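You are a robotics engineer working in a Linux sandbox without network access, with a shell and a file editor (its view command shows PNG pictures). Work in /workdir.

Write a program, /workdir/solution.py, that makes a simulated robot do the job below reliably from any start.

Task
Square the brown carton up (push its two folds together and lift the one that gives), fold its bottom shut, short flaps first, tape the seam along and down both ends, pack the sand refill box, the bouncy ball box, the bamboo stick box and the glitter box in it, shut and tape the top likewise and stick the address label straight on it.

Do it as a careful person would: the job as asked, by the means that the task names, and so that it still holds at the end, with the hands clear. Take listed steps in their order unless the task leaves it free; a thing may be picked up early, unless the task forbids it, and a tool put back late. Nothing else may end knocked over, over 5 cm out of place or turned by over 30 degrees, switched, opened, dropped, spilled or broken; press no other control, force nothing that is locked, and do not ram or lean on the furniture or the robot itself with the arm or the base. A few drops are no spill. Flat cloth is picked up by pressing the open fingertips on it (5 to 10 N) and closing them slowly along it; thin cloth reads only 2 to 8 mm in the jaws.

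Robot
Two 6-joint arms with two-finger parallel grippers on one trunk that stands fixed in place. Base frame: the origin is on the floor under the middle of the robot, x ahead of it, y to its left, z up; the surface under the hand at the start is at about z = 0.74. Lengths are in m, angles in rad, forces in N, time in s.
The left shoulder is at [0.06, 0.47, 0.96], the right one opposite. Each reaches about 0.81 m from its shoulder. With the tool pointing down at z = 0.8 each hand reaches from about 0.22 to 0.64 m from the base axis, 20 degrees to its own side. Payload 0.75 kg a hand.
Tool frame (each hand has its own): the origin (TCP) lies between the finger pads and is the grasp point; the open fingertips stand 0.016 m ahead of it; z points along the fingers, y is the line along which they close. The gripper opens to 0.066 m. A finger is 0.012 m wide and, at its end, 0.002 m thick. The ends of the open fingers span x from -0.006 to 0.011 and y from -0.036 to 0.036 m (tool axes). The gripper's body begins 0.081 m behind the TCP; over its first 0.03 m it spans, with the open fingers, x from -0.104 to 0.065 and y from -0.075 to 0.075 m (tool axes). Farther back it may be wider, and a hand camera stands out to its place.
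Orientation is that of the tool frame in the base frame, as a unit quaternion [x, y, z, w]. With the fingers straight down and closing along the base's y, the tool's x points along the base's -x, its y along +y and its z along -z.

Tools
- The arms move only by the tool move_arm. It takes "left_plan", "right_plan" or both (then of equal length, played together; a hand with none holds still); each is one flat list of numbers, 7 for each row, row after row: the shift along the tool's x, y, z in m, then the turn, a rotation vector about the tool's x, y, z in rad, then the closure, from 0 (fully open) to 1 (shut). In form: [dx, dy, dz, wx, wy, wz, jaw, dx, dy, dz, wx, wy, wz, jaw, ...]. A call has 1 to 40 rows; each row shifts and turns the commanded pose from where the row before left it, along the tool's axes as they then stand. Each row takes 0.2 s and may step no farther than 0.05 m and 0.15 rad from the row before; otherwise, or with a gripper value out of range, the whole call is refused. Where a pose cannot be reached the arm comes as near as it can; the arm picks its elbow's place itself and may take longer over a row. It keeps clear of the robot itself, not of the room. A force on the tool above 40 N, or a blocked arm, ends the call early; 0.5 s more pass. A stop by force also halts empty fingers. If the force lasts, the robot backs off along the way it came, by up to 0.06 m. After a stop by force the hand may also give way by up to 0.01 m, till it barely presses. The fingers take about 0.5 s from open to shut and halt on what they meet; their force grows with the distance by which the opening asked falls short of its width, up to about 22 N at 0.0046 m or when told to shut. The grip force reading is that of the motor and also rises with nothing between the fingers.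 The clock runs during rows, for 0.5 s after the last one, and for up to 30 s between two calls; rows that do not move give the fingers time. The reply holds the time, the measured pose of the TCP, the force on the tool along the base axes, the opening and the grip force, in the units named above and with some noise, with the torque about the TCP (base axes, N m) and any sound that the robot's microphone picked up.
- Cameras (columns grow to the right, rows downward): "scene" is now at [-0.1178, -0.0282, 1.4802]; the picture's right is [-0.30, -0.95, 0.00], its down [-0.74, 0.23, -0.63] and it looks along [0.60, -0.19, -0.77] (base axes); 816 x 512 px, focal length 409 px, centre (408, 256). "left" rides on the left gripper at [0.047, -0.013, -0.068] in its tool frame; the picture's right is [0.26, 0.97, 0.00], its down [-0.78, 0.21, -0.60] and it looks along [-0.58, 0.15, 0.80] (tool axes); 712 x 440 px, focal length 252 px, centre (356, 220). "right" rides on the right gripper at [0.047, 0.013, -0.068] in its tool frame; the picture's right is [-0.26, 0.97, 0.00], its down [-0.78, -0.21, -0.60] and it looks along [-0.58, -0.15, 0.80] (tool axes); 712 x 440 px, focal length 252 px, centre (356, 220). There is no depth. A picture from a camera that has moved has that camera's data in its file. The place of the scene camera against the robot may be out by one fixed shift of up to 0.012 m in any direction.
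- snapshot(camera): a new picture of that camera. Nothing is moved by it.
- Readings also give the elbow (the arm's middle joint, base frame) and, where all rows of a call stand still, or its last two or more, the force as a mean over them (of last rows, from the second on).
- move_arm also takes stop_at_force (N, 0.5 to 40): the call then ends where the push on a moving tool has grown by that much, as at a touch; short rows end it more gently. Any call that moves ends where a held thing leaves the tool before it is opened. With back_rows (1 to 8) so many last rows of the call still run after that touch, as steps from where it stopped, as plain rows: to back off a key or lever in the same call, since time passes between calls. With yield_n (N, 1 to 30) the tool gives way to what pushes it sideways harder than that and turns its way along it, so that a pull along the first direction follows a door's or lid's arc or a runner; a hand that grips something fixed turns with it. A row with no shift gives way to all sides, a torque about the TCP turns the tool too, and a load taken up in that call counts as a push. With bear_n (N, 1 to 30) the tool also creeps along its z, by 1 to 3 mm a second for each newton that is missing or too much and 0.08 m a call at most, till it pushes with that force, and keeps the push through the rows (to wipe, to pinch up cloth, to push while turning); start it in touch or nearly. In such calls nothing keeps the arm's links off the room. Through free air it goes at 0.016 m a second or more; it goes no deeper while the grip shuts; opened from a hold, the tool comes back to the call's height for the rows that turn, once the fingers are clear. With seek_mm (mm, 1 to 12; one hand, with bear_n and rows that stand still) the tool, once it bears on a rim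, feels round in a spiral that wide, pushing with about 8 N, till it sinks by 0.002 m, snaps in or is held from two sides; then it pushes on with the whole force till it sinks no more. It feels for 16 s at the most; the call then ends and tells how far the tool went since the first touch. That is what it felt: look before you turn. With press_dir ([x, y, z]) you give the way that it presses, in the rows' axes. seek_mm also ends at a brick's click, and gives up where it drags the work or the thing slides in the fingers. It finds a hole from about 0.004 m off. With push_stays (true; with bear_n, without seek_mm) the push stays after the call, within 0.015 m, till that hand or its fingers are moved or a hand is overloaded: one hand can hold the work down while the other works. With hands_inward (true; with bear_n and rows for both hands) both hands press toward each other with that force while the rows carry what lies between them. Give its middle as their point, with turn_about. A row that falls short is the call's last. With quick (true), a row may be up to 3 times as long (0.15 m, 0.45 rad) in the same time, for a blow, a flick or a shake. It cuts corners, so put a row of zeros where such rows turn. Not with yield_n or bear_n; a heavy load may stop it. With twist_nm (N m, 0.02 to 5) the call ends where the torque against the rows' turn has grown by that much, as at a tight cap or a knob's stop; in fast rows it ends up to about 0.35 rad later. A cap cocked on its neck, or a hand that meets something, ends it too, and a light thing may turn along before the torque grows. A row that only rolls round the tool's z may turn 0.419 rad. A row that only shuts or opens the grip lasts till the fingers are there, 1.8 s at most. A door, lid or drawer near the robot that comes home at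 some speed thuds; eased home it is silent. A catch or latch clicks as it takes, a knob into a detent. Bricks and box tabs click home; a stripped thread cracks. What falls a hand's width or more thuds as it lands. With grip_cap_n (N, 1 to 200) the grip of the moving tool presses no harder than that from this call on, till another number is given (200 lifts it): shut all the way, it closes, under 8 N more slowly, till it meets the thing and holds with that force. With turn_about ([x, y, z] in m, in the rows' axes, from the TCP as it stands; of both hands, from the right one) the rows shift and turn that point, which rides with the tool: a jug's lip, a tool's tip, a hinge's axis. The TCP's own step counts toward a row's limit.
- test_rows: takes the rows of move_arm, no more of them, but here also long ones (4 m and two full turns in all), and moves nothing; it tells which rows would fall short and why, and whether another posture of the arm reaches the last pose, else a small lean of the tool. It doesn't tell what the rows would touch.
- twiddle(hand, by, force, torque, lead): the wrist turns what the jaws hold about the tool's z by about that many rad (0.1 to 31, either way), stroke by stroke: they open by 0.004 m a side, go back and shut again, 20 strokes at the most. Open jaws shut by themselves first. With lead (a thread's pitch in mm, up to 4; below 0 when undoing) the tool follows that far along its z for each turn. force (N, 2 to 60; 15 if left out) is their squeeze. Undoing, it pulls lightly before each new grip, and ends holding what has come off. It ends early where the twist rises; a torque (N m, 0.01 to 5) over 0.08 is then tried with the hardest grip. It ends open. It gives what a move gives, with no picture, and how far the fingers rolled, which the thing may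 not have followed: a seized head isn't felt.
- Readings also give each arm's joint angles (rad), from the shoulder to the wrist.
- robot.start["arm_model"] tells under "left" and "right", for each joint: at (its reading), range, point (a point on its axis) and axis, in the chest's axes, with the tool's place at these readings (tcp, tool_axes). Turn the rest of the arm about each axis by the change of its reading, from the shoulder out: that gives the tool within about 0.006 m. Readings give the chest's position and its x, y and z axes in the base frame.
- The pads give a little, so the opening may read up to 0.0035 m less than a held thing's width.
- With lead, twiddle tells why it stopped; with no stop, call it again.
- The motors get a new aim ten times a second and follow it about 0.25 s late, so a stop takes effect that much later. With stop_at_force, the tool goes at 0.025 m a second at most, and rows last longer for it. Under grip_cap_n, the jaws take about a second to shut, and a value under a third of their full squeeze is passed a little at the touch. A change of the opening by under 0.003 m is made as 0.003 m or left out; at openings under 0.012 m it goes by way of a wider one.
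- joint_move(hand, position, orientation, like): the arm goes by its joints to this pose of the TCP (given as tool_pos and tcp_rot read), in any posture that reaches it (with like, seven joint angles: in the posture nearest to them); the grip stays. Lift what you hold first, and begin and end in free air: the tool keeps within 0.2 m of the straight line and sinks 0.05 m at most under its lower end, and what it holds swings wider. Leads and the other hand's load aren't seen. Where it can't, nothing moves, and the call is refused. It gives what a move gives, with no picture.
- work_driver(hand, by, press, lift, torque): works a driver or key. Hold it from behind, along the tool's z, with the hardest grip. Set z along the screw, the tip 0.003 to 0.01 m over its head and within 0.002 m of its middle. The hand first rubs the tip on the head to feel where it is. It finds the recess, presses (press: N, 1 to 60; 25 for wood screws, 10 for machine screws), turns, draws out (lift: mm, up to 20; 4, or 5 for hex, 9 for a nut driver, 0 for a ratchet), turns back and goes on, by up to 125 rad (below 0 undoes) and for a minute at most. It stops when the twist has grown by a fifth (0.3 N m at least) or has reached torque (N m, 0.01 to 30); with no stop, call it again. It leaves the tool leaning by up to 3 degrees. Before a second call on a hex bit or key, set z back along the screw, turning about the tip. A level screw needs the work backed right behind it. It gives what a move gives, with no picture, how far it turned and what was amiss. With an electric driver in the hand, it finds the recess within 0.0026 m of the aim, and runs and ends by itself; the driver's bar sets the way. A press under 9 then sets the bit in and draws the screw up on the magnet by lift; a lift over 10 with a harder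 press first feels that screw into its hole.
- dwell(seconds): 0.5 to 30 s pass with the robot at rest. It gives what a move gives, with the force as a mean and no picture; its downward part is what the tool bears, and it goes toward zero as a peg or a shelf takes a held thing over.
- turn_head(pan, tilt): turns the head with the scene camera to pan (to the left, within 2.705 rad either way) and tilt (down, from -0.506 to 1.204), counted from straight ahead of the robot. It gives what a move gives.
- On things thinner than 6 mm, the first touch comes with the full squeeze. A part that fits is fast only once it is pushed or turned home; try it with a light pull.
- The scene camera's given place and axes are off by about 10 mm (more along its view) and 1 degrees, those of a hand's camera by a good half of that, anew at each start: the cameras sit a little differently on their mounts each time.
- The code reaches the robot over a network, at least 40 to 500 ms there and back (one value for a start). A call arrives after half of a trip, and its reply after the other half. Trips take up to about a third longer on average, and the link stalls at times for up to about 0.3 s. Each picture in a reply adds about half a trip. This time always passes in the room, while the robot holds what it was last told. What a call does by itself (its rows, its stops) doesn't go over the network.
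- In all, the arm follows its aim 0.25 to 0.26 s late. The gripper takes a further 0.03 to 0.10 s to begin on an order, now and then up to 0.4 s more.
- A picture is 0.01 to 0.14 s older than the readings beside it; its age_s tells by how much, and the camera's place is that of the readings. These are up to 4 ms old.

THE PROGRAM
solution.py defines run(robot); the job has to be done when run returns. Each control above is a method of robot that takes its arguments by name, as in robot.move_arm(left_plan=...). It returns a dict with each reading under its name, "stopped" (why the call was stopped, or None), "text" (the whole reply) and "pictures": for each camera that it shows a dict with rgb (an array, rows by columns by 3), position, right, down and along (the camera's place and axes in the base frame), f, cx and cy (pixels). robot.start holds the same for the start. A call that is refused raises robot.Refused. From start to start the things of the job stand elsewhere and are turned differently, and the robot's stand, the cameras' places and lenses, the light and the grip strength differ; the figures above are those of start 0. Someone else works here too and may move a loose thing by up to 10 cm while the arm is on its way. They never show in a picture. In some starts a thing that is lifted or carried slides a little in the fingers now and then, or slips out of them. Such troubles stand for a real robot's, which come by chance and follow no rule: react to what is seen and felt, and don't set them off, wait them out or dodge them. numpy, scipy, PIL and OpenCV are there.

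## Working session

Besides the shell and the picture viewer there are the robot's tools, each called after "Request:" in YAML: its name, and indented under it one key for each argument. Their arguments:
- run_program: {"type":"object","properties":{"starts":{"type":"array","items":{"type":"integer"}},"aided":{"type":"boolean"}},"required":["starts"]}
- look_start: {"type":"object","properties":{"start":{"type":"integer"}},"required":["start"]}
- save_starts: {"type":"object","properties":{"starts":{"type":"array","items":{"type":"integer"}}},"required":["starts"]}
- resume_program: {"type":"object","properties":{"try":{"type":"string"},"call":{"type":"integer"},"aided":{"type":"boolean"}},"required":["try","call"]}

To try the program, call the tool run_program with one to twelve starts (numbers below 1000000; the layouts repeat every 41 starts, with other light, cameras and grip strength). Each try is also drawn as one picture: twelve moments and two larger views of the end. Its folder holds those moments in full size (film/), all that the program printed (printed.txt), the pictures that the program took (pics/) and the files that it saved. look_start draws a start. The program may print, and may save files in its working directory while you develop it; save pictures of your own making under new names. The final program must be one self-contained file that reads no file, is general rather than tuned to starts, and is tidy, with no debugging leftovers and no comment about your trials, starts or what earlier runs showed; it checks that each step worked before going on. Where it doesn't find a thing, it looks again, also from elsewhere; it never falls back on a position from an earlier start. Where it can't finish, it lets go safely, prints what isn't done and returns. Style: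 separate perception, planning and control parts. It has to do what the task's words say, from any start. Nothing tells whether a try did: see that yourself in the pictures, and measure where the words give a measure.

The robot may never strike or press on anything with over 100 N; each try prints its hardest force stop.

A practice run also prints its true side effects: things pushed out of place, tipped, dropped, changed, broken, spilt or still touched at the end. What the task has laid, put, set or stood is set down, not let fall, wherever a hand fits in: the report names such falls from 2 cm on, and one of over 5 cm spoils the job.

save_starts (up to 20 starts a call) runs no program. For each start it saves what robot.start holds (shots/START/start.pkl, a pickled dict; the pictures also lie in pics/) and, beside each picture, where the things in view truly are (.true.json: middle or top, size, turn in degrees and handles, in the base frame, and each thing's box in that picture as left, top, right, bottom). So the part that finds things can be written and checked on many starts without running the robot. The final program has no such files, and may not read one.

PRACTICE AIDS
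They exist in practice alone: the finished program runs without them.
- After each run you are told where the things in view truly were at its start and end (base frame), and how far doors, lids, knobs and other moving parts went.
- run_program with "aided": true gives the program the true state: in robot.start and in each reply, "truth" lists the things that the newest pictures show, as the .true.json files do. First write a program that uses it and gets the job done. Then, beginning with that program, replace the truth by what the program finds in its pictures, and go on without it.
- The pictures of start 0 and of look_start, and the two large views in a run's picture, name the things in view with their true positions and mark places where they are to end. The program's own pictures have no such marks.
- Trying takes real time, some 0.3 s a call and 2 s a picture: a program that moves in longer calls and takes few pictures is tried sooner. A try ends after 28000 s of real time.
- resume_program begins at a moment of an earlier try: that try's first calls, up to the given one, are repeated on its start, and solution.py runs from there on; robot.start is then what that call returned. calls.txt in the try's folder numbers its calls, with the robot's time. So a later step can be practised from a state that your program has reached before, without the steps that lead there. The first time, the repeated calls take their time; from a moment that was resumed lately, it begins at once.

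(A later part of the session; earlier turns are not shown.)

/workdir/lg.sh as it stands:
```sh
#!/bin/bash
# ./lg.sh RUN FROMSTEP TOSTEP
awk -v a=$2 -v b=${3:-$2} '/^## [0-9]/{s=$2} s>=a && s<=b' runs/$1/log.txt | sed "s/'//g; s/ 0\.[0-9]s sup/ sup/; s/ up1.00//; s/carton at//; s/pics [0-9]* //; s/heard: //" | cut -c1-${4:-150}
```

```bash
cd /workdir; grep -n "def \|^class " src/job.py src/ways.py | cut -c1-170
```

```text
src/job.py:5:def near(A, B, distance=0.02, angle=0.2):
src/job.py:10:class Job:
src/job.py:11:    def __init__(self, robot):
src/job.py:17:    def steps(self):
src/job.py:18:        def shutting(end):
src/job.py:27:    def attempt(self, step):
src/job.py:38:    def let_go(self):
src/job.py:55:    def stand_back(self):
src/job.py:58:    def reach(self, touching, stay=False, **options):
src/job.py:63:    def reach_carton(self, options_for, touching=("carton",)):
src/job.py:73:    def reach_runs(self, runs_for, touching=("carton",)):
src/job.py:74:        def options_for(carton):
src/job.py:78:    def look_round(self):
src/job.py:83:    def move_box(self, name, hands, grips_of, spots, touching=(), rise=0.08):
src/job.py:107:        def holding():
src/job.py:132:    def nudge_box(self, name, grips, spots):
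src/job.py:151:    def park_boxes(self):
src/job.py:167:    def pack(self):
src/job.py:186:    def place_flat(self):
src/job.py:211:    def squeeze(self, higher):
src/job.py:219:        def tips():
src/job.py:235:        def rising(skew, share):
src/job.py:259:    def bend_over(self, seconds):
src/job.py:268:        def swing(skews, *pushes):
src/job.py:288:    def square_up(self):
src/job.py:306:    def carry(self, clamps_for):
src/job.py:312:        def options_for(carton):
src/job.py:326:    def place_for(self, merit_of, preferred, height, spans=(0.012, 0.02, 4), enough=0.6):
src/job.py:332:    def set_for(self, merit_of, preferred, least=0.25, **search):
src/job.py:344:    def stand_up(self):
src/job.py:361:    def turn_over(self):
src/job.py:374:    def spread_flaps(self):
src/job.py:398:    def fold_short_flaps(self):
src/job.py:416:    def fold_long_flaps(self):
src/job.py:422:        def options(carton):
src/job.py:457:    def holds_gun(self):
src/job.py:460:    def take_gun(self):
src/job.py:484:    def roll_gun(self, first, last):
src/job.py:491:    def put_gun_back(self):
src/job.py:512:    def return_gun(self):
src/job.py:522:    def tape(self):
src/job.py:557:    def peel_label(self):
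src/job.py:577:    def lay_label(self, rim, run):
src/job.py:591:    def smooth_label(self, rim):
src/job.py:600:    def label(self):
src/job.py:621:class Taping:
src/job.py:627:    def __init__(self, rig, rim, grip):
src/job.py:635:    def where(self):
src/job.py:638:    def holding(self, down, against=0.0):
src/job.py:641:    def bear(self, force):
src/job.py:648:    def roll(self, *keys, step=0.006):
src/job.py:665:    def up_first_wall(self):
src/job.py:679:    def onto_top(self):
src/job.py:690:    def along_top(self):
src/job.py:699:    def onto_last_wall(self, push):
src/job.py:711:    def down_last_wall(self):
src/job.py:723:    def tear_off(self):
src/job.py:727:def run(robot):
src/ways.py:15:def aside(q):
src/ways.py:20:def at(p, R, point=(0, 0, TIP)):
src/ways.py:25:def leaning(toward, tilt, camera):
src/ways.py:31:def lifted(T, by):
src/ways.py:35:def backed(T, by):
src/ways.py:39:def best_merit(hand, poses, blocks):
src/ways.py:43:def survey_postures(hand, middle, blocks, q, count=6):
src/ways.py:58:def balls_in_hand(held, balls):
src/ways.py:62:def box_balls(box):
src/ways.py:66:def box_grips(box, leans, rolls=(0,)):
src/ways.py:74:def plan_transfer(box, hands, grips, spots, pick_blocks, place_blocks):
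src/ways.py:91:def nudge_runs(box, shift):
src/ways.py:100:def nudge_merit(room, name, grips, spots, shift):
src/ways.py:111:def flat_outline(ground):
src/ways.py:117:def drag_runs(way, rise):
src/ways.py:126:def poke(ground, hand, y, z, tilt=17):
src/ways.py:134:def bend(ground, skew, out=0.0):
src/ways.py:140:def squeeze_runs(ground):
src/ways.py:146:def straddle(ground, flip, skew, out=0.0):
src/ways.py:154:def stop_at_fold(ground, out, z, tilt=42):
src/ways.py:162:def bending_options(ground, skew):
src/ways.py:163:    def own(flip):
src/ways.py:170:def bending_merit(room, ground, skew):
src/ways.py:174:def carton_room(carton, blocks):
src/ways.py:179:def squeeze_merit(room, ground):
src/ways.py:197:def best_place(merit_of, places, enough=0.7):
src/ways.py:207:def places_round(place, z, spans):
src/ways.py:213:def drag_way(room, start, goal):
src/ways.py:217:    def room_along(grounds):
src/ways.py:227:class Clamp:
src/ways.py:236:    def __init__(self, hand, way, height, roll, flip, *leans):
src/ways.py:239:        def hold(carton, share, out):
src/ways.py:249:    def option(self):
src/ways.py:253:def clamps(way, height, left, right):
src/ways.py:258:def staged(frames, skews):
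src/ways.py:266:def standing_up(carton, place):
src/ways.py:272:def carried_to(frame, place):
src/ways.py:277:def raising_merit(room, place):
src/ways.py:287:def turning_over(carton, place):
src/ways.py:303:def sliding(carton, place, height):
src/ways.py:309:def shearing(carton, place, beyond, rows):
src/ways.py:311:    def at_skew(frame, skew):
src/ways.py:324:def on_flap(out, half, drop, angle, radius, off):
src/ways.py:330:def push_short(rim, hand, angle):
src/ways.py:336:def hold_shorts(rim, yaw, angle):
src/ways.py:342:def press_short(rim, angle, y=-0.04):
src/ways.py:347:def on_far_hinge(rim, angle):
src/ways.py:351:def pinch_far(rim, angle):
src/ways.py:356:def push_near(rim, yaw, angle, x=0.05):
src/ways.py:362:def spread_far(rim, angle):
src/ways.py:367:def spread_near(rim, angle):
src/ways.py:373:def spreading_runs(rim, far_angle=0):
src/ways.py:379:def hold_longs(rim, z, x=0.048, y=0.0):
src/ways.py:383:def holding_run(rim):
src/ways.py:388:def hold_beside_seam(rim, z):
src/ways.py:400:def gun_at(rim, x, z, pitch, y=0.0):
src/ways.py:407:def taping_run(rim, grip):
src/ways.py:411:def gun_lifting(gun, yaw, roll, pitch):
src/ways.py:428:def gun_upright(roll):
src/ways.py:433:def over_gun(grip, by):
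src/ways.py:437:def gun_options(gun, grip):
src/ways.py:439:    def run(kind):
src/ways.py:446:def standing_merit(room, place, runs):
src/ways.py:456:def folding_merit(room, place):
src/ways.py:462:def taping_merit(room, place):
src/ways.py:468:def shutting_merit(room, place):
src/ways.py:473:def spreading_merit(room, place):
src/ways.py:477:def packing_merit(room, place):
src/ways.py:485:def pinching(yaw, flip):
src/ways.py:490:def peeling_run(feeder, yaw, pitch, flip):
src/ways.py:496:def laying_run(rim, yaw, flip):
src/ways.py:505:def peeling_options(room, rim):
src/ways.py:511:def labelling_merit(room, place):
src/ways.py:519:def dab(rim, x, z):
src/ways.py:523:def dabbing(rim, places, force=8):
```

```bash
cd /workdir; sed -n 180,305p src/job.py; sed -n 555,620p src/job.py
```

```text
                raise Trouble(f"the {name} cannot be held")
            floors[end] += room.boxes.pop(name).size[2]
            self.eyes.carton()

    # squaring up

    def place_flat(self):
        """Slide the flat carton to where both hands can get at its folds."""
        rig, room = self.rig, self.room
        merit_of = partial(squeeze_merit, room)
        if merit_of(room.carton.ground()) >= 0.35:
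            return
        best, goal = best_place(merit_of, places_round(SQUEEZING_PLACE, TABLE, (0.02, 0.025, 8)), 0.65)
        for _ in range(7):
            start = room.carton.ground()
            if merit_of(start) >= min(0.35, best - 0.15):
                return
            way, blocks = [start] + through(drag_way(room, start, goal), 0.02, 0.08), room.blocks("carton", "table")
            rise = 0.045 + 2 * WIDE * np.sin(room.carton.skew)
            parts = [(hand, list(drag_runs(way[:max(2, int(share * len(way)))], rise))) for share in (1, 0.6, 0.3) for hand in HANDS[::-1]]
            hand, options = best_place(lambda part: choose(*part, blocks)[0], parts, 0.4)[1]
            rig.set_jaw(hand, JAW_SPAN)
            run = self.reach(("carton", "table"), **{hand: options})[hand]
            if not near(self.eyes.carton().ground(), start):
                continue
            rig.go(**{hand: lifted(run[0], 0.008)})
            rig.press(hand, run[:1] * 2 + run, vec(0, 0, TIP), -9 * EZ)
            rig.go(**{hand: [lifted(run[-1], 0.012), lifted(run[-1], rise + 0.02)]})
            room.carton = Carton.lying_on(run[-1] @ inv(run[0]) @ start, room.carton.skew)
            self.eyes.carton(skews=(2, 18, 32, 46) if room.carton.skew > rad(8) else ())

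    def squeeze(self, higher):
        """Push the folds together and lift the right one. Returns how much higher to push if it has to be done again."""
        rig = self.rig
        rig.set_jaw("left", JAW_SPAN)
        rig.set_jaw("right", JAW_SPAN)
        ground = self.reach_runs(lambda c: squeeze_runs(c.ground()), ("carton", "table")).ground()
        left, right = partial(poke, ground, "left"), partial(poke, ground, "right")

        def tips():
            return [apply(inv(ground) @ rig.pose(hand), (-0.006, 0, TIP)) for hand in HANDS]

        rig.go(left=left(0.11, 0.012), right=right(-0.254, 0.016))
        rig.settle(*HANDS)
        rig.go(left=left(0.11, -0.0045), right=right(-0.254, 0), shift=0.006)
        low, high = tips()[0][2] - 0.0055, tips()[1][2] + 0.005 + higher
        rig.go(left=left(0.11, low), right=right(-0.254, high))
        rig.settle("right", within=0.001)
        for k in range(7):
            y = -0.212 + 0.006 * k
            rig.go(left=left(0.102 - 0.002 * k, low), right=right(y, high), shift=0.008)
            if max(np.linalg.norm(rig.force(hand)) for hand in HANDS) > 27:
                break
        began = tips()[1][1]

        def rising(skew, share):
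            return right(began + 2 * WIDE * (1 - np.cos(rad(skew))) + share * (y - began),
                         high + 2 * WIDE * np.sin(rad(skew)) - 0.005)

        rig.go(right=[rising(*k) for k in ((4, 1), (8, 1), (14, 0.95), (22, 0.85), (30, 0.7))], shift=0.004)
        stop = tips()[0][1]
        try:
            correction = -0.0015 * (self.eyes.carton(skews=(2, 18, 32, 46), least=0.6).skew < rad(15))
        except Trouble:
            correction = 0.002  # both layers have come up together
            rig.go(right=[rising(22, 0.5), rising(8, 0.2), rising(2, 0), right(-0.26, 0.01)], shift=0.008)
        if correction:
            rig.go(left=left(stop + 0.02, 0.04), right=right(-0.26, 0.08))
            self.eyes.carton(skews=(2, 18, 32, 46))
            return correction
        ground = ground @ pose((0, stop - WALL, 0))
        for skew in (48, 60, 70, 78):
            rig.go(left=poke(ground, "left", WALL - 0.004, low - 0.001, 17 + 0.46 * (skew - 30)),
                   right=bend(ground, skew, -0.009), shift=0.012)
        rig.go(right=[bend(ground, 60, 0.005), bend(ground, 45, 0.02)])
        rig.go(left=poke(ground, "left", WALL + 0.025, 0.03, 35))
        self.eyes.carton(skews=(2, 18, 32, 46))
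        return 0.0

    def bend_over(self, seconds):
        """Bend the carton beyond square, so that it springs back to square."""
        rig = self.rig
        rig.set_jaw("left", JAW_SPAN)
        rig.set_jaw("right", ASTRIDE)
        carton, keys = self.reach_carton(lambda c: bending_options(c.ground(), deg(c.skew)), ("carton", "table"))
        ground, first = carton.ground(), deg(carton.skew)
        stop, astride = partial(stop_at_fold, ground), partial(straddle, ground, keys["right"])

        def swing(skews, *pushes):
            """Take the fold through the skews while pushing along the end wall."""
            forces = [push * ground[:3, :3] @ rot_x(-rad(skew)) @ EY
                      for skew, push in zip(skews, np.interp(skews, np.sort(skews[[0, -1]]), pushes))]
            rig.press("right", [astride(skew) for skew in skews], vec(0, 0, TIP), forces)

        rig.go(left=stop(0, 0.012), right=backed(astride(first, 0.013), 0.014))
        rig.settle(*HANDS)
        rig.go(left=[stop(0, 0.004), stop(-0.001, -0.001)], right=[astride(first, 0.013), astride(first)], shift=0.007)
        swing(np.linspace(first, max(first + 1, 75), 10), 4, 9.5)
        rig.go(left=stop(*LOW_STOP), angle=0.06)
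        swing(np.linspace(max(first, 75), 104, 8), 9.5, 11)
        rig.go(left=[stop(*spot) for spot in STOP_AWAY])
        swing(np.linspace(104, OVER_BENT, 8), 11, 6.5)
        rig.wait(seconds)
        swing(np.linspace(OVER_BENT, 88, 10), 0, 5)
        rig.go(right=[backed(astride(84), 0.04), lifted(backed(astride(84), 0.05), 0.05)], shift=0.012)
        self.room.carton = Carton.lying_on(ground, rad(88))
        self.eyes.carton(skews=(40, 72, 88, 104))

    def square_up(self):
        room, higher, holds = self.room, 0.0, [18, 15, 30]
        for _ in range(8):
            skew = deg(room.carton.skew)
            if skew > 81 or not holds:
                break
            if skew < 12 or skew < 55 and bending_merit(room, room.carton.ground(), skew) < 0:
                self.place_flat()
            if room.carton.skew > rad(12):
                self.bend_over(holds.pop(0))
            else:
                higher += self.squeeze(higher)
                higher = higher if abs(higher) < 0.0042 else -0.4 * higher
        if room.carton.skew < rad(74):
            raise Trouble("the carton does not come square")

    # carrying the carton

    # the label

    def peel_label(self):
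        rig, room = self.rig, self.room
        for _ in range(4):
            planned = room.feeder
            self.set_for(labelling_merit, LABELLING_PLACE, 0.35, spans=(0.02, 0.02, 10))
            rig.arms["left"].load = None
            rig.set_jaw("left", 0.03)
            yaw, pitch, flip = self.reach(("feeder",), left=peeling_options(room, room.carton.rim()))["left"]
            if near(self.eyes.feeder(), planned):
                break
        else:
            raise Trouble("the label feeder does not keep its place")
        run = peeling_run(room.feeder, yaw, pitch, flip)
        rig.go(left=run[1])
        rig.settle("left")
        rig.go(left=run[2], shift=0.007)
        rig.grip(left=0)
        self.pinch = yaw, flip
        rig.go(left=run[3:], shift=0.012)

    def lay_label(self, rim, run):
        """Lower the label, press its free end down, and draw the finger from under the other end."""
        rig = self.rig
        rig.go(left=run[0])
        rig.settle(*HANDS)
        rig.go(left=run[1:], shift=0.006)
        poses, forces = dabbing(rim, (-0.036, -0.018, 0.0))
        rig.go(right=poses[0])
        rig.press("right", poses[:-2], vec(0, 0, TIP), forces[:-2])
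        rig.arms["left"].load = None
        rig.grip(left=0.013)
        rig.go(left=[shifted(run[-1], rim[:3, :3] @ (0.03, 0, 0.002)), backed(run[-1], 0.1)], shift=0.01)
        rig.press("right", poses[-2:], vec(0, 0, TIP), forces[-2:])

    def smooth_label(self, rim):
        rig, places = self.rig, np.linspace(0.012, 0.06, 5)
        for opening, along in ((0.054, places), (0.02, np.linspace(0.06, -0.048, 10))):
            poses, forces = dabbing(rim, along)
            rig.set_jaw("right", opening)
            rig.go(right=poses[0])
            rig.press("right", poses, vec(0, 0, TIP), forces)
        rig.go(right=dab(rim, -0.05, 0.07))

    def label(self):
        rig = self.rig
        fresh = self.pinch is None or self.eyes.label_waits()
        if fresh:
            self.peel_label()
        yaw, flip = self.pinch
        rig.arms["left"].load = LABEL_BALLS
        rig.set_jaw("left", 0)
        rig.set_jaw("right", 0.054)
        rim = self.reach_runs(lambda c: (laying_run(c.rim(), yaw, flip), [dab(c.rim(), -0.1, 0.06), dab(c.rim(), -0.03, 0)])).rim()
        turned = self.eyes.label_in_hand(pinching(yaw, flip))
        if turned is None and fresh:
            raise Trouble("the label is not in the fingers")
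        self.lay_label(rim, laying_run(rim, yaw - (turned or 0), flip))
        self.smooth_label(rim)
        self.stand_back()
        lies = self.eyes.label_on(self.eyes.carton().rim())
        if lies is None or abs(wrap(yaw_of(lies), np.pi)) > rad(10):
            raise Trouble("the label does not lie straight on the carton")
```

```bash
cd /workdir; sed -n 105,226p src/ways.py; sed -n 482,530p src/ways.py
```

```text
    merit = min(clearance(outline, room.blocks(name, "table")) / 0.005, room.inside_table(way[-1].corners()) / 0.01)
    if merit > 0:
        merit = min(merit, plan_transfer(way[-1], HANDS, grips, spots, room.blocks(name, "table"), room.blocks(name))[0])
    return merit


def flat_outline(ground):
    s = np.linspace(-1, 1, 15)[:, None]
    rim = np.vstack([sign * e + s * f for sign in (1, -1) for e, f in ((EX, EY), (EY, EX))])
    return apply(ground, rim * (HIGH + FLAP, LONG + WIDE + BOARD, 0) + (0, -WIDE, 0.005))


def drag_runs(way, rise):
    """Options for pressing open fingers on the flat carton and sliding it along a close run of places."""
    for tilt, toward, yaw in product((0, 25), (1, -1), (0, np.pi, np.pi / 2, -np.pi / 2)):
        if tilt or toward > 0:
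            press = at((0, -0.09, 2 * BOARD), rot_z(yaw) @ leaning(toward * EX, tilt, EX))
            run = [ground @ press for ground in way]
            yield run, [lifted(run[0], rise), *run[::3], run[-1], lifted(run[-1], rise)]


def poke(ground, hand, y, z, tilt=17):
    """Open fingertips against a fold of the lying carton."""
    out = SIDE[hand] * EY
    if hand == "left":
        return ground @ at((0, y + 0.0115, z), leaning(out, tilt, out), (0.006, 0, TIP))
    return ground @ at((0, y, z), leaning(out, tilt, out), (-0.006, 0, TIP))


def bend(ground, skew, out=0.0):
    """The right hand at the upper right fold of the lying carton, opened by `skew` degrees."""
    s = rad(skew)
    return poke(ground, "right", -WALL - 2 * WIDE * np.cos(s) - out, 2 * WIDE * np.sin(s) - 0.0105)


def squeeze_runs(ground):
    left, right = partial(poke, ground, "left"), partial(poke, ground, "right")
    return ([left(0.113, 0.06), left(0.111, -0.01), left(0.09, -0.012), left(0.1, -0.005, 40), left(0.13, 0.03, 35)],
            [right(-0.26, 0.06), right(-0.256, 0.005), right(-0.21, 0.005), bend(ground, 40), bend(ground, 80)])


def straddle(ground, flip, skew, out=0.0):
    """The right hand astride the upper right fold: one fingertip on the top wall, the other on the end wall."""
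    s, tilt = rad(skew), np.interp(skew, (90, OVER_BENT), (40, 23))
    depth = ASTRIDE * np.sin(rad(tilt)) - BOARD
    lower = vec(0, -WALL - 2 * WIDE * np.cos(s) + depth * min(1 / np.tan(s), np.tan(rad(tilt))), BOARD + 2 * WIDE * np.sin(s) - depth)
    return ground @ at(lower + ASTRIDE / 2 * rot_x(rad(tilt)) @ EY - out * EY, leaning(-EY, tilt, flip * EX))


def stop_at_fold(ground, out, z, tilt=42):
    """The left hand as a stop at the lower left fold; the more it is tilted, the farther the wall can swing over it."""
    return poke(ground, "left", WALL + out, z, tilt)


LOW_STOP, STOP_AWAY = (-0.006, 0.013, 57), [(0.02, 0.018, 57), (0.05, 0.03, 50), (0.13, 0.07, 42)]


def bending_options(ground, skew):
    def own(flip):
        return [backed(straddle(ground, flip, skew, 0.013), 0.045)] + [straddle(ground, flip, s) for s in (skew, 60, 92, OVER_BENT)]

    return {"left": [(None, [stop_at_fold(ground, *spot) for spot in ((0.01, 0.04), (0, 0.003), LOW_STOP, *STOP_AWAY[1:])])],
            "right": [(flip, own(flip)) for flip in (1, -1)]}


def bending_merit(room, ground, skew):
    return min(choose(hand, options, room.blocks("carton", "table"))[0] for hand, options in bending_options(ground, skew).items())


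def carton_room(carton, blocks):
    corners = carton.panels()
    return clearance([corners + s * (corners[:, k] - corners) for s in (0.25, 0.5, 0.75, 1) for k in EDGE_ENDS], blocks)


def squeeze_merit(room, ground):
    """How well the flat carton can be squared up and stood up where it lies."""
    blocks, outline = room.blocks("carton", "table"), flat_outline(ground)
    merit = min(clearance(outline, blocks) / 0.015, 2 + room.inside_table(outline) / 0.03)
    for skew in (35, 65, 92, 110, OVER_BENT):
        if merit > 0:
            merit = min(merit, carton_room(Carton.lying_on(ground, rad(skew)), blocks) / 0.015)
    for hand, run in zip(HANDS, squeeze_runs(ground)):
        if merit > 0:
            merit = min(merit, best_merit(hand, run, blocks))
    if merit > 0:
        merit = min(merit, bending_merit(room, ground, 30))
    if merit > 0.25:
        for hand, options in standing_up(Carton.lying_on(ground, np.pi / 2), SHUTTING_PLACE).items():
            merit = min(merit, 0.2 + choose(hand, options, blocks)[0])
    return merit


def best_place(merit_of, places, enough=0.7):
    """The first of the places that is good enough, or else the best."""
    best = (-np.inf, None)
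    for place in places:
        best = max(best, (merit_of(place), place), key=lambda k: k[0])
        if best[0] >= enough:
            break
    return best


def places_round(place, z, spans):
    """Level frames at height z round a preferred one, the nearest first."""
    grid = sorted(product((0, 1, -1, 2, -2), repeat=3), key=lambda k: np.dot(k, k))
    return [level(place[0, 3] + i * spans[0], place[1, 3] + j * spans[1], z, yaw_of(place) + rad(k * spans[2])) for i, j, k in grid]


def drag_way(room, start, goal):
    """Places through which the flat carton passes the other things with the most room."""
    blocks = room.blocks("carton", "table")

    def room_along(grounds):
        return min(clearance(flat_outline(ground), blocks) for ground in through(grounds, 0.02, 0.1))

    ways = [[start, goal]]
    for s, dx, dy in product((0.5, 0.15, 0.85), (0, -0.03, -0.06), (0, 0.04, -0.04, 0.08)):
        ways.append([start, shifted(pose(blend(start, goal, 0.5)[:3, 3], blend(start, goal, s)[:3, :3]), (dx, dy, 0)), goal])
    enough = min(0.01, clearance(flat_outline(start), blocks) - 0.002)
    return best_place(room_along, ways, enough)[1]


    return merit


def pinching(yaw, flip):
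    """The tool that pinches the label, one finger over the other, in a frame at the fingertips with x along the label."""
    return at((0, 0, 0), rot_z(rad(yaw)) @ axes(EX, flip * EZ))


def peeling_run(feeder, yaw, pitch, flip):
    """From before the label's overhanging end, onto it, and away with it."""
    keys = ((-0.035, 0.012), (-0.015, 0), (PINCHED, 0), (-0.02, 0.015), (-0.07, 0.05), (-0.09, 0.11))
    return [feeder @ pose((x - LABEL_HALF[0], 0, z), rot_y(rad(pitch))) @ pinching(yaw, flip) for x, z in keys]


def laying_run(rim, yaw, flip):
    """The hand that lays the label along the seam, its free end first."""
    keys = ((0.025, 0.12, 15), (0.025, 0.07, 15), (0.037, 0.04, 22), (0.045, 0.02, 30), (0.048, 0.01, 35))
    return [rim @ level(x, 0, z, np.pi) @ pose(R=rot_y(rad(pitch))) @ pinching(yaw, flip) for x, z, pitch in keys]


LABEL_PINCHES = list(product((0, -20, 20, -40, -55), (25, 32), (1, -1)))


def peeling_options(room, rim):
    blocks = room.blocks("carton")
    return [(kind, peeling_run(room.feeder, *kind)) for kind in LABEL_PINCHES
            if best_merit("left", laying_run(rim, kind[0], kind[2]), blocks) > 0.25]


def labelling_merit(room, place):
    merit = standing_merit(room, place, [("right", [dab(lifted(place, HIGH), x, 0) for x in (-0.09, 0.06)])])
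    if merit > 0:
        blocks = np.vstack([room.blocks("carton", "feeder"), [Carton(place, flaps=np.full((2, 4), 90)).block()]])
        merit = min(merit, choose("left", peeling_options(room, lifted(place, HIGH)), blocks)[0])
    return merit


def dab(rim, x, z):
    return rim @ at((x, 0, z), leaning(-EX, 25, EX))


def dabbing(rim, places, force=8):
    """Poses and forces that press the fingertips on one place of the seam after the other."""
    keys = ((0.013, 0), (0.006, 0), (0.002, 0.4), (0.002, 1), (0.002, 1), (0.006, 0), (0.013, 0))
    return [dab(rim, x, z) for x in places for z, _ in keys], [-share * force * EZ for _ in places for _, share in keys]
```

```bash
cd /workdir; ./lg.sh 081_start38 2 3 200 | head -150; ls runs/081_start36 runs/081_start36/pics | head -40; ls runs/081_start36/pics | tail -20
```

```text
## 2 square the carton up: t161 call 93 real 287
t166 sr sup0.89 [436 -163 746] yaw114 up0.00 th2 fl[0 0 0 0]
t172 sr sup0.94 [389 -152 746] yaw90 up0.00 th2 fl[0 0 0 0]
t177 slr sup0.94 [389 -152 746] yaw90 up0.00 th2 fl[0 0 0 0]
t192 slr sup0.90 [392 -131 779] yaw90 up0.00 th31 fl[0 0 0 0]
t202 slr sup0.89 [392 -134 775] yaw90 up0.00 th27 fl[0 0 0 0]
t208 slr sup0.87 [392 -134 775] yaw90 up0.00 th27 fl[0 0 0 0]
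   t223.9 STOP stopped in row 5 (right hand): the held thing left the tool; the commanded pose is now the measured one
t254 slr sup0.88 [399 51 778] yaw88 up0.00 th30 fl[0 0 0 0]
t259 sr sup0.96 [399 51 778] yaw88 up0.00 th29 fl[0 0 0 0]
t267 sr sup0.96 [390 -132 752] yaw87 up0.00 th7 fl[0 0 0 0]
t272 slr sup0.90 [389 -132 752] yaw87 up0.00 th7 fl[0 0 0 0]
t287 slr sup0.95 [395 -110 785] yaw85 up0.00 th36 fl[0 0 0 0]
t296 slr sup0.86 [395 -117 773] yaw86 up0.00 th24 fl[0 0 0 0]
t302 slr sup0.88 [395 -117 773] yaw86 up0.00 th25 fl[0 0 0 0]
   t320.4 STOP stopped in row 4 (right hand): the held thing left the tool; the commanded pose is now the measured one
t345 slr sup0.88 [417 72 788] yaw84 up0.00 th39 fl[0 0 0 0]
t351 sr sup0.95 [417 73 787] yaw84 up0.00 th38 fl[0 0 0 0]
t359 sr sup0.97 [392 -121 754] yaw85 up0.00 th8 fl[0 0 0 0]
t364 slr sup0.94 [392 -121 754] yaw85 up0.00 th9 fl[0 0 0 0]
t379 slr sup0.94 [397 -96 787] yaw84 up0.00 th38 fl[0 0 0 0]
t388 slr sup0.92 [397 -106 775] yaw84 up0.00 th27 fl[0 0 0 0]
t394 slr sup0.88 [397 -106 775] yaw84 up0.00 th27 fl[0 0 0 0]
   t409.4 STOP stopped in row 5 (right hand): the held thing left the tool; the commanded pose is now the measured one
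t451 slr sup0.86 [419 83 779] yaw83 up0.00 th31 fl[0 0 0 0]
!! TROUBLE t451 square the carton up the carton does not come square []
t461 s sup0.96 [418 84 781] yaw82 up0.00 th32 fl[0 0 0 0]
t461 s sup0.88 gun moved [0 -0 0]0.3 err False
t461 s sup9.00 sand r [-12 -51 851] moved [5 4 0]-1.4 err False
t461 s sup9.00 bouncy [-12 37 850] moved [5 2 0]0.6 err False
t461 s sup9.00 bamboo [91 -53 848] moved [10 2 0]-0.1 err False
t461 s sup9.00 glitte [85 37 849] moved [4 2 0]0.2 err False
t469 sr sup0.92 [418 83 780] yaw82 up0.00 th31 fl[0 0 0 0]
t477 sr sup0.97 [396 -122 754] yaw82 up0.00 th9 fl[0 0 0 0]
t481 slr sup0.94 [395 -123 754] yaw82 up0.00 th9 fl[0 0 0 0]
t496 slr sup0.95 [402 -98 787] yaw80 up0.00 th38 fl[0 0 0 0]
t505 slr sup0.90 [401 -105 775] yaw82 up0.00 th27 fl[0 0 0 0]
t511 slr sup0.89 [400 -105 775] yaw82 up0.00 th26 fl[0 0 0 0]
   t527.7 STOP stopped in row 6 (right hand): the held thing left the tool; the commanded pose is now the measured one
   t534.1 STOP stopped in row 8 (right hand): the force on the tool passed its limit at 40 N (the readings are from after the
t560 slr sup0.92 [422 40 783] yaw81 up0.00 th34 fl[0 0 0 0]
t566 sr sup0.97 [422 40 782] yaw81 up0.00 th34 fl[0 0 0 0]
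t574 sr sup0.96 [390 -134 754] yaw85 up0.00 th9 fl[0 0 0 0]
t579 slr sup0.95 [390 -135 754] yaw84 up0.00 th9 fl[0 0 0 0]
t594 slr sup0.94 [394 -109 785] yaw84 up0.00 th37 fl[0 0 0 0]
t603 slr sup0.88 [394 -116 775] yaw85 up0.00 th26 fl[0 0 0 0]
t609 slr sup0.89 [394 -116 775] yaw85 up0.00 th26 fl[0 0 0 0]
   t625.5 STOP stopped in row 6 (right hand): the held thing left the tool; the commanded pose is now the measured one
t652 slr sup0.87 [411 68 779] yaw84 up0.00 th30 fl[0 0 0 0]
t658 sr sup0.92 [411 68 779] yaw84 up0.00 th30 fl[0 0 0 0]
t666 sr sup0.95 [391 -126 754] yaw86 up0.00 th9 fl[0 0 0 0]
t671 slr sup0.93 [391 -127 754] yaw86 up0.00 th9 fl[0 0 0 0]
t687 slr sup0.95 [394 -100 787] yaw85 up0.00 th39 fl[0 0 0 0]
t696 slr sup0.89 [393 -110 775] yaw86 up0.00 th26 fl[0 0 0 0]
t702 slr sup0.90 [393 -110 775] yaw86 up0.00 th26 fl[0 0 0 0]
   t717.9 STOP stopped in row 5 (right hand): the held thing left the tool; the commanded pose is now the measured one
t759 slr sup0.91 [409 79 781] yaw85 up0.00 th32 fl[0 0 0 0]
!! TROUBLE t759 square the carton up the carton does not come square []
t769 s sup0.96 [408 80 782] yaw84 up0.00 th33 fl[0 0 0 0]
t769 s sup0.88 gun moved [0 -0 0]-0.0 err False
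t769 s sup9.00 sand r [-12 -51 851] moved [0 -0 0]-0.1 err False
t769 s sup9.00 bouncy [-12 37 850] moved [0 -0 0]-0.0 err False
t769 s sup9.00 bamboo [91 -53 848] moved [-0 0 0]0.1 err False
t769 s sup9.00 glitte [85 37 849] moved [-0 0 0]-0.1 err False
t777 sr sup0.95 [409 79 780] yaw85 up0.00 th32 fl[0 0 0 0]
t785 sr sup0.97 [393 -124 754] yaw86 up0.00 th8 fl[0 0 0 0]
t790 slr sup0.92 [393 -125 754] yaw85 up0.00 th8 fl[0 0 0 0]
t805 slr sup0.93 [398 -100 786] yaw84 up0.00 th38 fl[0 0 0 0]
t814 slr sup0.90 [397 -109 775] yaw85 up0.00 th27 fl[0 0 0 0]
t820 slr sup0.90 [397 -109 775] yaw85 up0.00 th27 fl[0 0 0 0]
   t835.7 STOP stopped in row 6 (right hand): the held thing left the tool; the commanded pose is now the measured one
t866 slr sup0.84 [415 79 781] yaw84 up0.00 th33 fl[0 0 0 0]
t871 sr sup0.95 [416 79 781] yaw84 up0.00 th32 fl[0 0 0 0]
t880 sr sup0.96 [391 -123 753] yaw85 up0.00 th8 fl[0 0 0 0]
t884 slr sup0.94 [391 -123 754] yaw85 up0.00 th8 fl[0 0 0 0]
t901 slr sup0.94 [397 -96 787] yaw84 up0.00 th38 fl[0 0 0 0]
t910 slr sup0.93 [395 -104 776] yaw85 up0.00 th27 fl[0 0 0 0]
t916 slr sup0.89 [395 -104 776] yaw85 up0.00 th27 fl[0 0 0 0]
   t933.7 STOP stopped in row 5 (right hand): the held thing left the tool; the commanded pose is now the measured one
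t959 slr sup0.91 [402 -52 813] yaw84 up0.00 th92 fl[0 0 0 0]
## 3 stand the carton up: t959 call 558 real 1860
t972 slr sup0.83 [402 -53 813] yaw84 up0.00 th93 fl[0 0 0 0]
t986 slr sup0.87 [372 -114 860] yaw130 th89 fl[1 4 2 -1]
runs/081_start36:
calls.txt
film
film.png
log.txt
looks.pkl
pics
printed.txt
solution.py
states.pkl

runs/081_start36/pics:
000_left.json
000_left.png
000_right.json
000_right.png
000_scene.json
000_scene.png
003_scene.json
003_scene.png
005_left.json
005_left.png
008_left.json
008_left.png
010_left.json
010_left.png
013_left.json
013_left.png
015_left.json
015_left.png
018_left.json
018_left.png
022_right.json
022_right.png
025_right.json
025_right.png
028_right.json
028_right.png
031_right.json
031_right.png
597_scene.json
597_scene.png
598_scene.json
598_scene.png
600_scene.json
600_scene.png
601_left.json
601_left.png
610_scene.json
610_scene.png
611_left.json
611_left.png
612_right.json
612_right.png
613_scene.json
613_scene.png
618_scene.json
618_scene.png
619_scene.json
619_scene.png
```

```bash
cd /workdir; sed -n '/^## 2 /,/^## 3 /p' runs/081_start38/log.txt | cut -c1-200 | head -90; grep -n "" runs/081_start38/calls.txt | sed -n 118,150p | cut -c1-260
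```

```text
## 2 square the carton up: t161 call 93 pics 22 real 287
t166 sr 0.1s sup0.89 carton at[436 -163 746] yaw114 up0.00 th2 fl[0 0 0 0]
t172 sr 0.1s sup0.94 carton at[389 -152 746] yaw90 up0.00 th2 fl[0 0 0 0]
t177 slr 0.2s sup0.94 carton at[389 -152 746] yaw90 up0.00 th2 fl[0 0 0 0]
t192 slr 0.3s sup0.90 carton at[392 -131 779] yaw90 up0.00 th31 fl[0 0 0 0]
t202 slr 0.3s sup0.89 carton at[392 -134 775] yaw90 up0.00 th27 fl[0 0 0 0]
t208 slr 0.2s sup0.87 carton at[392 -134 775] yaw90 up0.00 th27 fl[0 0 0 0]
   t223.9 STOP stopped in row 5 (right hand): the held thing left the tool; the commanded pose is now the measured one
t254 slr 0.8s sup0.88 carton at[399 51 778] yaw88 up0.00 th30 fl[0 0 0 0]
t259 sr 0.1s sup0.96 carton at[399 51 778] yaw88 up0.00 th29 fl[0 0 0 0]
t267 sr 0.2s sup0.96 carton at[390 -132 752] yaw87 up0.00 th7 fl[0 0 0 0]
t272 slr 0.2s sup0.90 carton at[389 -132 752] yaw87 up0.00 th7 fl[0 0 0 0]
t287 slr 0.3s sup0.95 carton at[395 -110 785] yaw85 up0.00 th36 fl[0 0 0 0]
t296 slr 0.3s sup0.86 carton at[395 -117 773] yaw86 up0.00 th24 fl[0 0 0 0]
t302 slr 0.2s sup0.88 carton at[395 -117 773] yaw86 up0.00 th25 fl[0 0 0 0]
   t320.4 STOP stopped in row 4 (right hand): the held thing left the tool; the commanded pose is now the measured one
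t345 slr 0.9s sup0.88 carton at[417 72 788] yaw84 up0.00 th39 fl[0 0 0 0]
t351 sr 0.1s sup0.95 carton at[417 73 787] yaw84 up0.00 th38 fl[0 0 0 0]
t359 sr 0.2s sup0.97 carton at[392 -121 754] yaw85 up0.00 th8 fl[0 0 0 0]
t364 slr 0.2s sup0.94 carton at[392 -121 754] yaw85 up0.00 th9 fl[0 0 0 0]
t379 slr 0.3s sup0.94 carton at[397 -96 787] yaw84 up0.00 th38 fl[0 0 0 0]
t388 slr 0.3s sup0.92 carton at[397 -106 775] yaw84 up0.00 th27 fl[0 0 0 0]
t394 slr 0.2s sup0.88 carton at[397 -106 775] yaw84 up0.00 th27 fl[0 0 0 0]
   t409.4 STOP stopped in row 5 (right hand): the held thing left the tool; the commanded pose is now the measured one
t451 slr 0.8s sup0.86 carton at[419 83 779] yaw83 up0.00 th31 fl[0 0 0 0]
!! TROUBLE t451 square the carton up the carton does not come square []
t461 s 0.1s sup0.96 carton at[418 84 781] yaw82 up0.00 th32 fl[0 0 0 0]
t461 s 0.1s sup0.88 gun moved [0 -0 0]0.3 err False
t461 s 0.1s sup9.00 sand r [-12 -51 851] moved [5 4 0]-1.4 err False
t461 s 0.1s sup9.00 bouncy [-12 37 850] moved [5 2 0]0.6 err False
t461 s 0.0s sup9.00 bamboo [91 -53 848] moved [10 2 0]-0.1 err False
t461 s 0.0s sup9.00 glitte [85 37 849] moved [4 2 0]0.2 err False
t469 sr 0.1s sup0.92 carton at[418 83 780] yaw82 up0.00 th31 fl[0 0 0 0]
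t477 sr 0.3s sup0.97 carton at[396 -122 754] yaw82 up0.00 th9 fl[0 0 0 0]
t481 slr 0.2s sup0.94 carton at[395 -123 754] yaw82 up0.00 th9 fl[0 0 0 0]
t496 slr 0.4s sup0.95 carton at[402 -98 787] yaw80 up0.00 th38 fl[0 0 0 0]
t505 slr 0.4s sup0.90 carton at[401 -105 775] yaw82 up0.00 th27 fl[0 0 0 0]
t511 slr 0.2s sup0.89 carton at[400 -105 775] yaw82 up0.00 th26 fl[0 0 0 0]
   t527.7 STOP stopped in row 6 (right hand): the held thing left the tool; the commanded pose is now the measured one
   t534.1 STOP stopped in row 8 (right hand): the force on the tool passed its limit at 40 N (the readings are from after the
t560 slr 0.9s sup0.92 carton at[422 40 783] yaw81 up0.00 th34 fl[0 0 0 0]
t566 sr 0.2s sup0.97 carton at[422 40 782] yaw81 up0.00 th34 fl[0 0 0 0]
t574 sr 0.2s sup0.96 carton at[390 -134 754] yaw85 up0.00 th9 fl[0 0 0 0]
t579 slr 0.2s sup0.95 carton at[390 -135 754] yaw84 up0.00 th9 fl[0 0 0 0]
t594 slr 0.3s sup0.94 carton at[394 -109 785] yaw84 up0.00 th37 fl[0 0 0 0]
t603 slr 0.4s sup0.88 carton at[394 -116 775] yaw85 up0.00 th26 fl[0 0 0 0]
t609 slr 0.2s sup0.89 carton at[394 -116 775] yaw85 up0.00 th26 fl[0 0 0 0]
   t625.5 STOP stopped in row 6 (right hand): the held thing left the tool; the commanded pose is now the measured one
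t652 slr 0.9s sup0.87 carton at[411 68 779] yaw84 up0.00 th30 fl[0 0 0 0]
t658 sr 0.1s sup0.92 carton at[411 68 779] yaw84 up0.00 th30 fl[0 0 0 0]
t666 sr 0.2s sup0.95 carton at[391 -126 754] yaw86 up0.00 th9 fl[0 0 0 0]
t671 slr 0.2s sup0.93 carton at[391 -127 754] yaw86 up0.00 th9 fl[0 0 0 0]
t687 slr 0.3s sup0.95 carton at[394 -100 787] yaw85 up0.00 th39 fl[0 0 0 0]
t696 slr 0.4s sup0.89 carton at[393 -110 775] yaw86 up0.00 th26 fl[0 0 0 0]
t702 slr 0.2s sup0.90 carton at[393 -110 775] yaw86 up0.00 th26 fl[0 0 0 0]
   t717.9 STOP stopped in row 5 (right hand): the held thing left the tool; the commanded pose is now the measured one
t759 slr 0.8s sup0.91 carton at[409 79 781] yaw85 up0.00 th32 fl[0 0 0 0]
!! TROUBLE t759 square the carton up the carton does not come square []
t769 s 0.1s sup0.96 carton at[408 80 782] yaw84 up0.00 th33 fl[0 0 0 0]
t769 s 0.1s sup0.88 gun moved [0 -0 0]-0.0 err False
t769 s 0.0s sup9.00 sand r [-12 -51 851] moved [0 -0 0]-0.1 err False
t769 s 0.0s sup9.00 bouncy [-12 37 850] moved [0 -0 0]-0.0 err False
t769 s 0.0s sup9.00 bamboo [91 -53 848] moved [-0 0 0]0.1 err False
t769 s 0.0s sup9.00 glitte [85 37 849] moved [-0 0 0]-0.1 err False
t777 sr 0.1s sup0.95 carton at[409 79 780] yaw85 up0.00 th32 fl[0 0 0 0]
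t785 sr 0.2s sup0.97 carton at[393 -124 754] yaw86 up0.00 th8 fl[0 0 0 0]
t790 slr 0.2s sup0.92 carton at[393 -125 754] yaw85 up0.00 th8 fl[0 0 0 0]
t805 slr 0.3s sup0.93 carton at[398 -100 786] yaw84 up0.00 th38 fl[0 0 0 0]
t814 slr 0.4s sup0.90 carton at[397 -109 775] yaw85 up0.00 th27 fl[0 0 0 0]
t820 slr 0.2s sup0.90 carton at[397 -109 775] yaw85 up0.00 th27 fl[0 0 0 0]
   t835.7 STOP stopped in row 6 (right hand): the held thing left the tool; the commanded pose is now the measured one
t866 slr 0.8s sup0.84 carton at[415 79 781] yaw84 up0.00 th33 fl[0 0 0 0]
t871 sr 0.1s sup0.95 carton at[416 79 781] yaw84 up0.00 th32 fl[0 0 0 0]
t880 sr 0.2s sup0.96 carton at[391 -123 753] yaw85 up0.00 th8 fl[0 0 0 0]
t884 slr 0.2s sup0.94 carton at[391 -123 754] yaw85 up0.00 th8 fl[0 0 0 0]
t901 slr 0.3s sup0.94 carton at[397 -96 787] yaw84 up0.00 th38 fl[0 0 0 0]
t910 slr 0.3s sup0.93 carton at[395 -104 776] yaw85 up0.00 th27 fl[0 0 0 0]
t916 slr 0.2s sup0.89 carton at[395 -104 776] yaw85 up0.00 th27 fl[0 0 0 0]
   t933.7 STOP stopped in row 5 (right hand): the held thing left the tool; the commanded pose is now the measured one
t959 slr 0.3s sup0.91 carton at[402 -52 813] yaw84 up0.00 th92 fl[0 0 0 0]
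## 3 stand the carton up: t959 call 558 pics 186 real 1860
118:118 194.8 s move_arm
119:119 196.3 s move_arm
120:120 197.6 s move_arm
121:121 199.0 s move_arm
122:122 200.6 s move_arm
123:123 201.7 s move_arm
124:124 202.0 s snapshot
125:125 202.4 s snapshot
126:126 202.8 s snapshot
127:127 207.7 s move_arm
128:128 208.0 s snapshot
129:129 208.4 s snapshot
130:130 208.8 s snapshot
131:131 210.2 s move_arm
132:132 211.2 s move_arm
133:133 212.1 s move_arm
134:134 213.7 s move_arm
135:135 216.9 s move_arm
136:136 219.2 s move_arm
137:137 221.6 s move_arm
138:138 223.9 s move_arm
139:139 224.9 s joint_move
140:140 225.8 s joint_move
141:141 227.2 s move_arm
142:142 229.6 s move_arm
143:143 248.3 s dwell
144:144 251.1 s move_arm
145:145 253.6 s move_arm
146:146 253.9 s snapshot
147:147 254.3 s snapshot
148:148 254.7 s snapshot
149:149 259.4 s move_arm
150:150 259.7 s snapshot
```

```bash
cd /workdir; sed -n '/^## 15 /,$p' runs/081_start36/log.txt | cut -c1-200 | head -50; ls runs/081_start36/pics | awk -F_ '$1>=501 && $1<=535' | grep png; sed -n 500,530p runs/081_start36/calls.txt | cut -c1-240; grep -n "def feeder" -A40 src/see.py; grep -n "PINCHED\|LABEL_HALF\|LABELLING_PLACE" src/*.py | head -20
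```

```text
## 15 stick the label on: t885 call 501 pics 135 real 1655
t893 sl 0.1s sup0.78 label moved [-5 1 0]-0.2 err False
t908 slr 0.2s sup0.95 carton at[365 -116 792] yaw127 up1.00 th93 fl[90 87 85 85]
t908 label in hand None true None
!! TROUBLE t908 stick the label on the label is not in the fingers []
t920 s 0.1s sup0.89 carton at[366 -116 792] yaw128 up1.00 th92 fl[85 85 79 84]
t920 s 0.1s sup0.94 gun moved [-2 -0 -1]-0.0 err False
t920 s 0.0s sup0.91 label moved [7 -1 0]0.4 err False
t926 sl 0.1s sup0.80 label moved [-6 0 0]-0.3 err False
t942 slr 0.2s sup0.92 carton at[365 -116 792] yaw127 up1.00 th93 fl[85 87 83 85]
t942 label in hand None true None
!! TROUBLE t942 stick the label on the label is not in the fingers []
t954 s 0.1s sup0.91 carton at[365 -116 792] yaw128 up1.00 th92 fl[82 85 77 84]
t954 s 0.1s sup0.94 gun moved [0 -0 0]0.0 err False
t954 s 0.0s sup0.91 label moved [6 -0 0]0.3 err False
t960 sl 0.1s sup0.78 label moved [-6 0 0]-0.4 err False
t977 slr 0.2s sup0.92 carton at[365 -116 792] yaw128 up1.00 th93 fl[82 87 81 85]
t977 label in hand None true None
!! TROUBLE t977 stick the label on the label is not in the fingers []
t989 s 0.1s sup0.92 carton at[366 -116 792] yaw128 up1.00 th92 fl[81 85 76 84]
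t989 s 0.1s sup0.94 gun moved [-0 0 0]-0.0 err False
t989 s 0.0s sup0.91 label moved [6 -0 0]0.3 err False
t995 sl 0.1s sup0.77 label moved [-6 0 0]-0.4 err False
t1011 slr 0.2s sup0.92 carton at[365 -116 792] yaw128 up1.00 th93 fl[81 87 80 85]
t1011 label in hand None true None
!! TROUBLE t1011 stick the label on the label is not in the fingers []
t1023 s 0.1s sup0.92 carton at[366 -116 792] yaw128 up1.00 th92 fl[80 85 75 84]
t1023 s 0.1s sup0.95 gun moved [-0 -0 0]0.0 err False
524_scene.png
525_left.png
532_scene.png
533_right.png
535_scene.png
500 885.4 s snapshot
501 885.8 s snapshot
502 892.9 s move_arm
503 893.1 s snapshot
504 893.5 s snapshot
505 894.6 s move_arm
506 895.6 s move_arm
507 896.5 s move_arm
508 898.1 s move_arm
509 899.4 s move_arm
510 903.4 s move_arm
511 908.0 s move_arm
512 908.2 s snapshot
513 908.6 s snapshot
514 909.0 s snapshot
515 909.5 s snapshot
516 910.8 s move_arm
517 912.4 s move_arm
518 917.3 s move_arm
519 919.7 s move_arm
520 920.0 s snapshot
521 920.4 s snapshot
522 920.8 s snapshot
523 926.0 s move_arm
524 926.3 s snapshot
525 926.7 s snapshot
526 927.8 s move_arm
527 928.7 s move_arm
528 929.7 s move_arm
529 931.2 s move_arm
530 932.6 s move_arm
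610:    def feeder(self):
611-        old = self.room.feeder
612-        self.room.feeder = self.followed("label", self.views_of(old[:3, 3]), [label_model(old)], find_label).thing()
613-        return self.room.feeder
614-
615-    def label_waits(self):
616-        """Whether the label lies on the feeder."""
617-        with suppress(Trouble):
618-            return self.feeder() is not None
619-        return False
620-
621-    def label_in_hand(self, hold):
622-        """By how many degrees the label is turned in the left hand, or None if it is not seen there."""
623-        views, frame = [self.view("scene", False)], self.rig.pose("left") @ inv(hold)
624-        models = [held_label_model(frame) for _ in range(3)]
625-        for model, yaw in zip(models, (0, 0.2, -0.2)):
626-            model.x[5] = yaw
627-        model = max((model.fit(views, (20, 12, 8, 6, 4, 4)) for model in models), key=lambda m: m.merit(views))
628-        return deg(model.x[5]) if model.merit(views) > 0.75 else None
629-
630-    def label_on(self, rim):
631-        """The label's frame in that of the carton's top, or None if it does not lie there."""
632-        views, top = self.views_of(rim[:3, 3]), lifted(rim, BOARD)
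633-        places = [apply(top, (x, y, 0)) for x, y in product((-0.03, 0, 0.03), (-0.02, 0.02))]
634-        model = label_model(top).search(views[:1], places, yaw_of(top) + vec(-0.3, 0, 0.3)).fit(views, (10, 6, 4))
635-        return inv(rim) @ model.thing() if model.merit(views) > 0.7 else None
636-
637-    def shows(self, name, box):
638-        """Whether the box's colour is seen on its top face."""
639-        top = box.corners()[None, 1::2]
640-        return any((view.mask(BOX_COLOURS[name]) * view.painted(apply(view.inward, top)) * (1 - view.blind)).sum()
641-                   > 0.00025 * (view.f / np.linalg.norm(apply(view.inward, top[0, 0]))) ** 2 for view in self.views_of(top[0, 0]))
src/job.py:561:            self.set_for(labelling_merit, LABELLING_PLACE, 0.35, spans=(0.02, 0.02, 10))
src/see.py:331:    corners = CORNERS[None, ::2] * LABEL_HALF
src/see.py:339:        T, found = frame @ twist(x[:6]) @ pose(-PINCHED * EX), []
src/see.py:341:            found.append(apply(T, (CORNERS + EX) * (length / 2, LABEL_HALF[1], 0.0002)))
src/ways.py:10:PACKING_PLACE, LABELLING_PLACE = level(0.38, -0.085, TABLE, rad(105)), level(0.37, -0.16, TABLE, rad(125))
src/ways.py:492:    keys = ((-0.035, 0.012), (-0.015, 0), (PINCHED, 0), (-0.02, 0.015), (-0.07, 0.05), (-0.09, 0.11))
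src/ways.py:493:    return [feeder @ pose((x - LABEL_HALF[0], 0, z), rot_y(rad(pitch))) @ pinching(yaw, flip) for x, z in keys]
src/world.py:13:LABEL_HALF, LABEL_Z, PINCHED = vec(0.057, 0.038, 0), 0.815, 0.013
```

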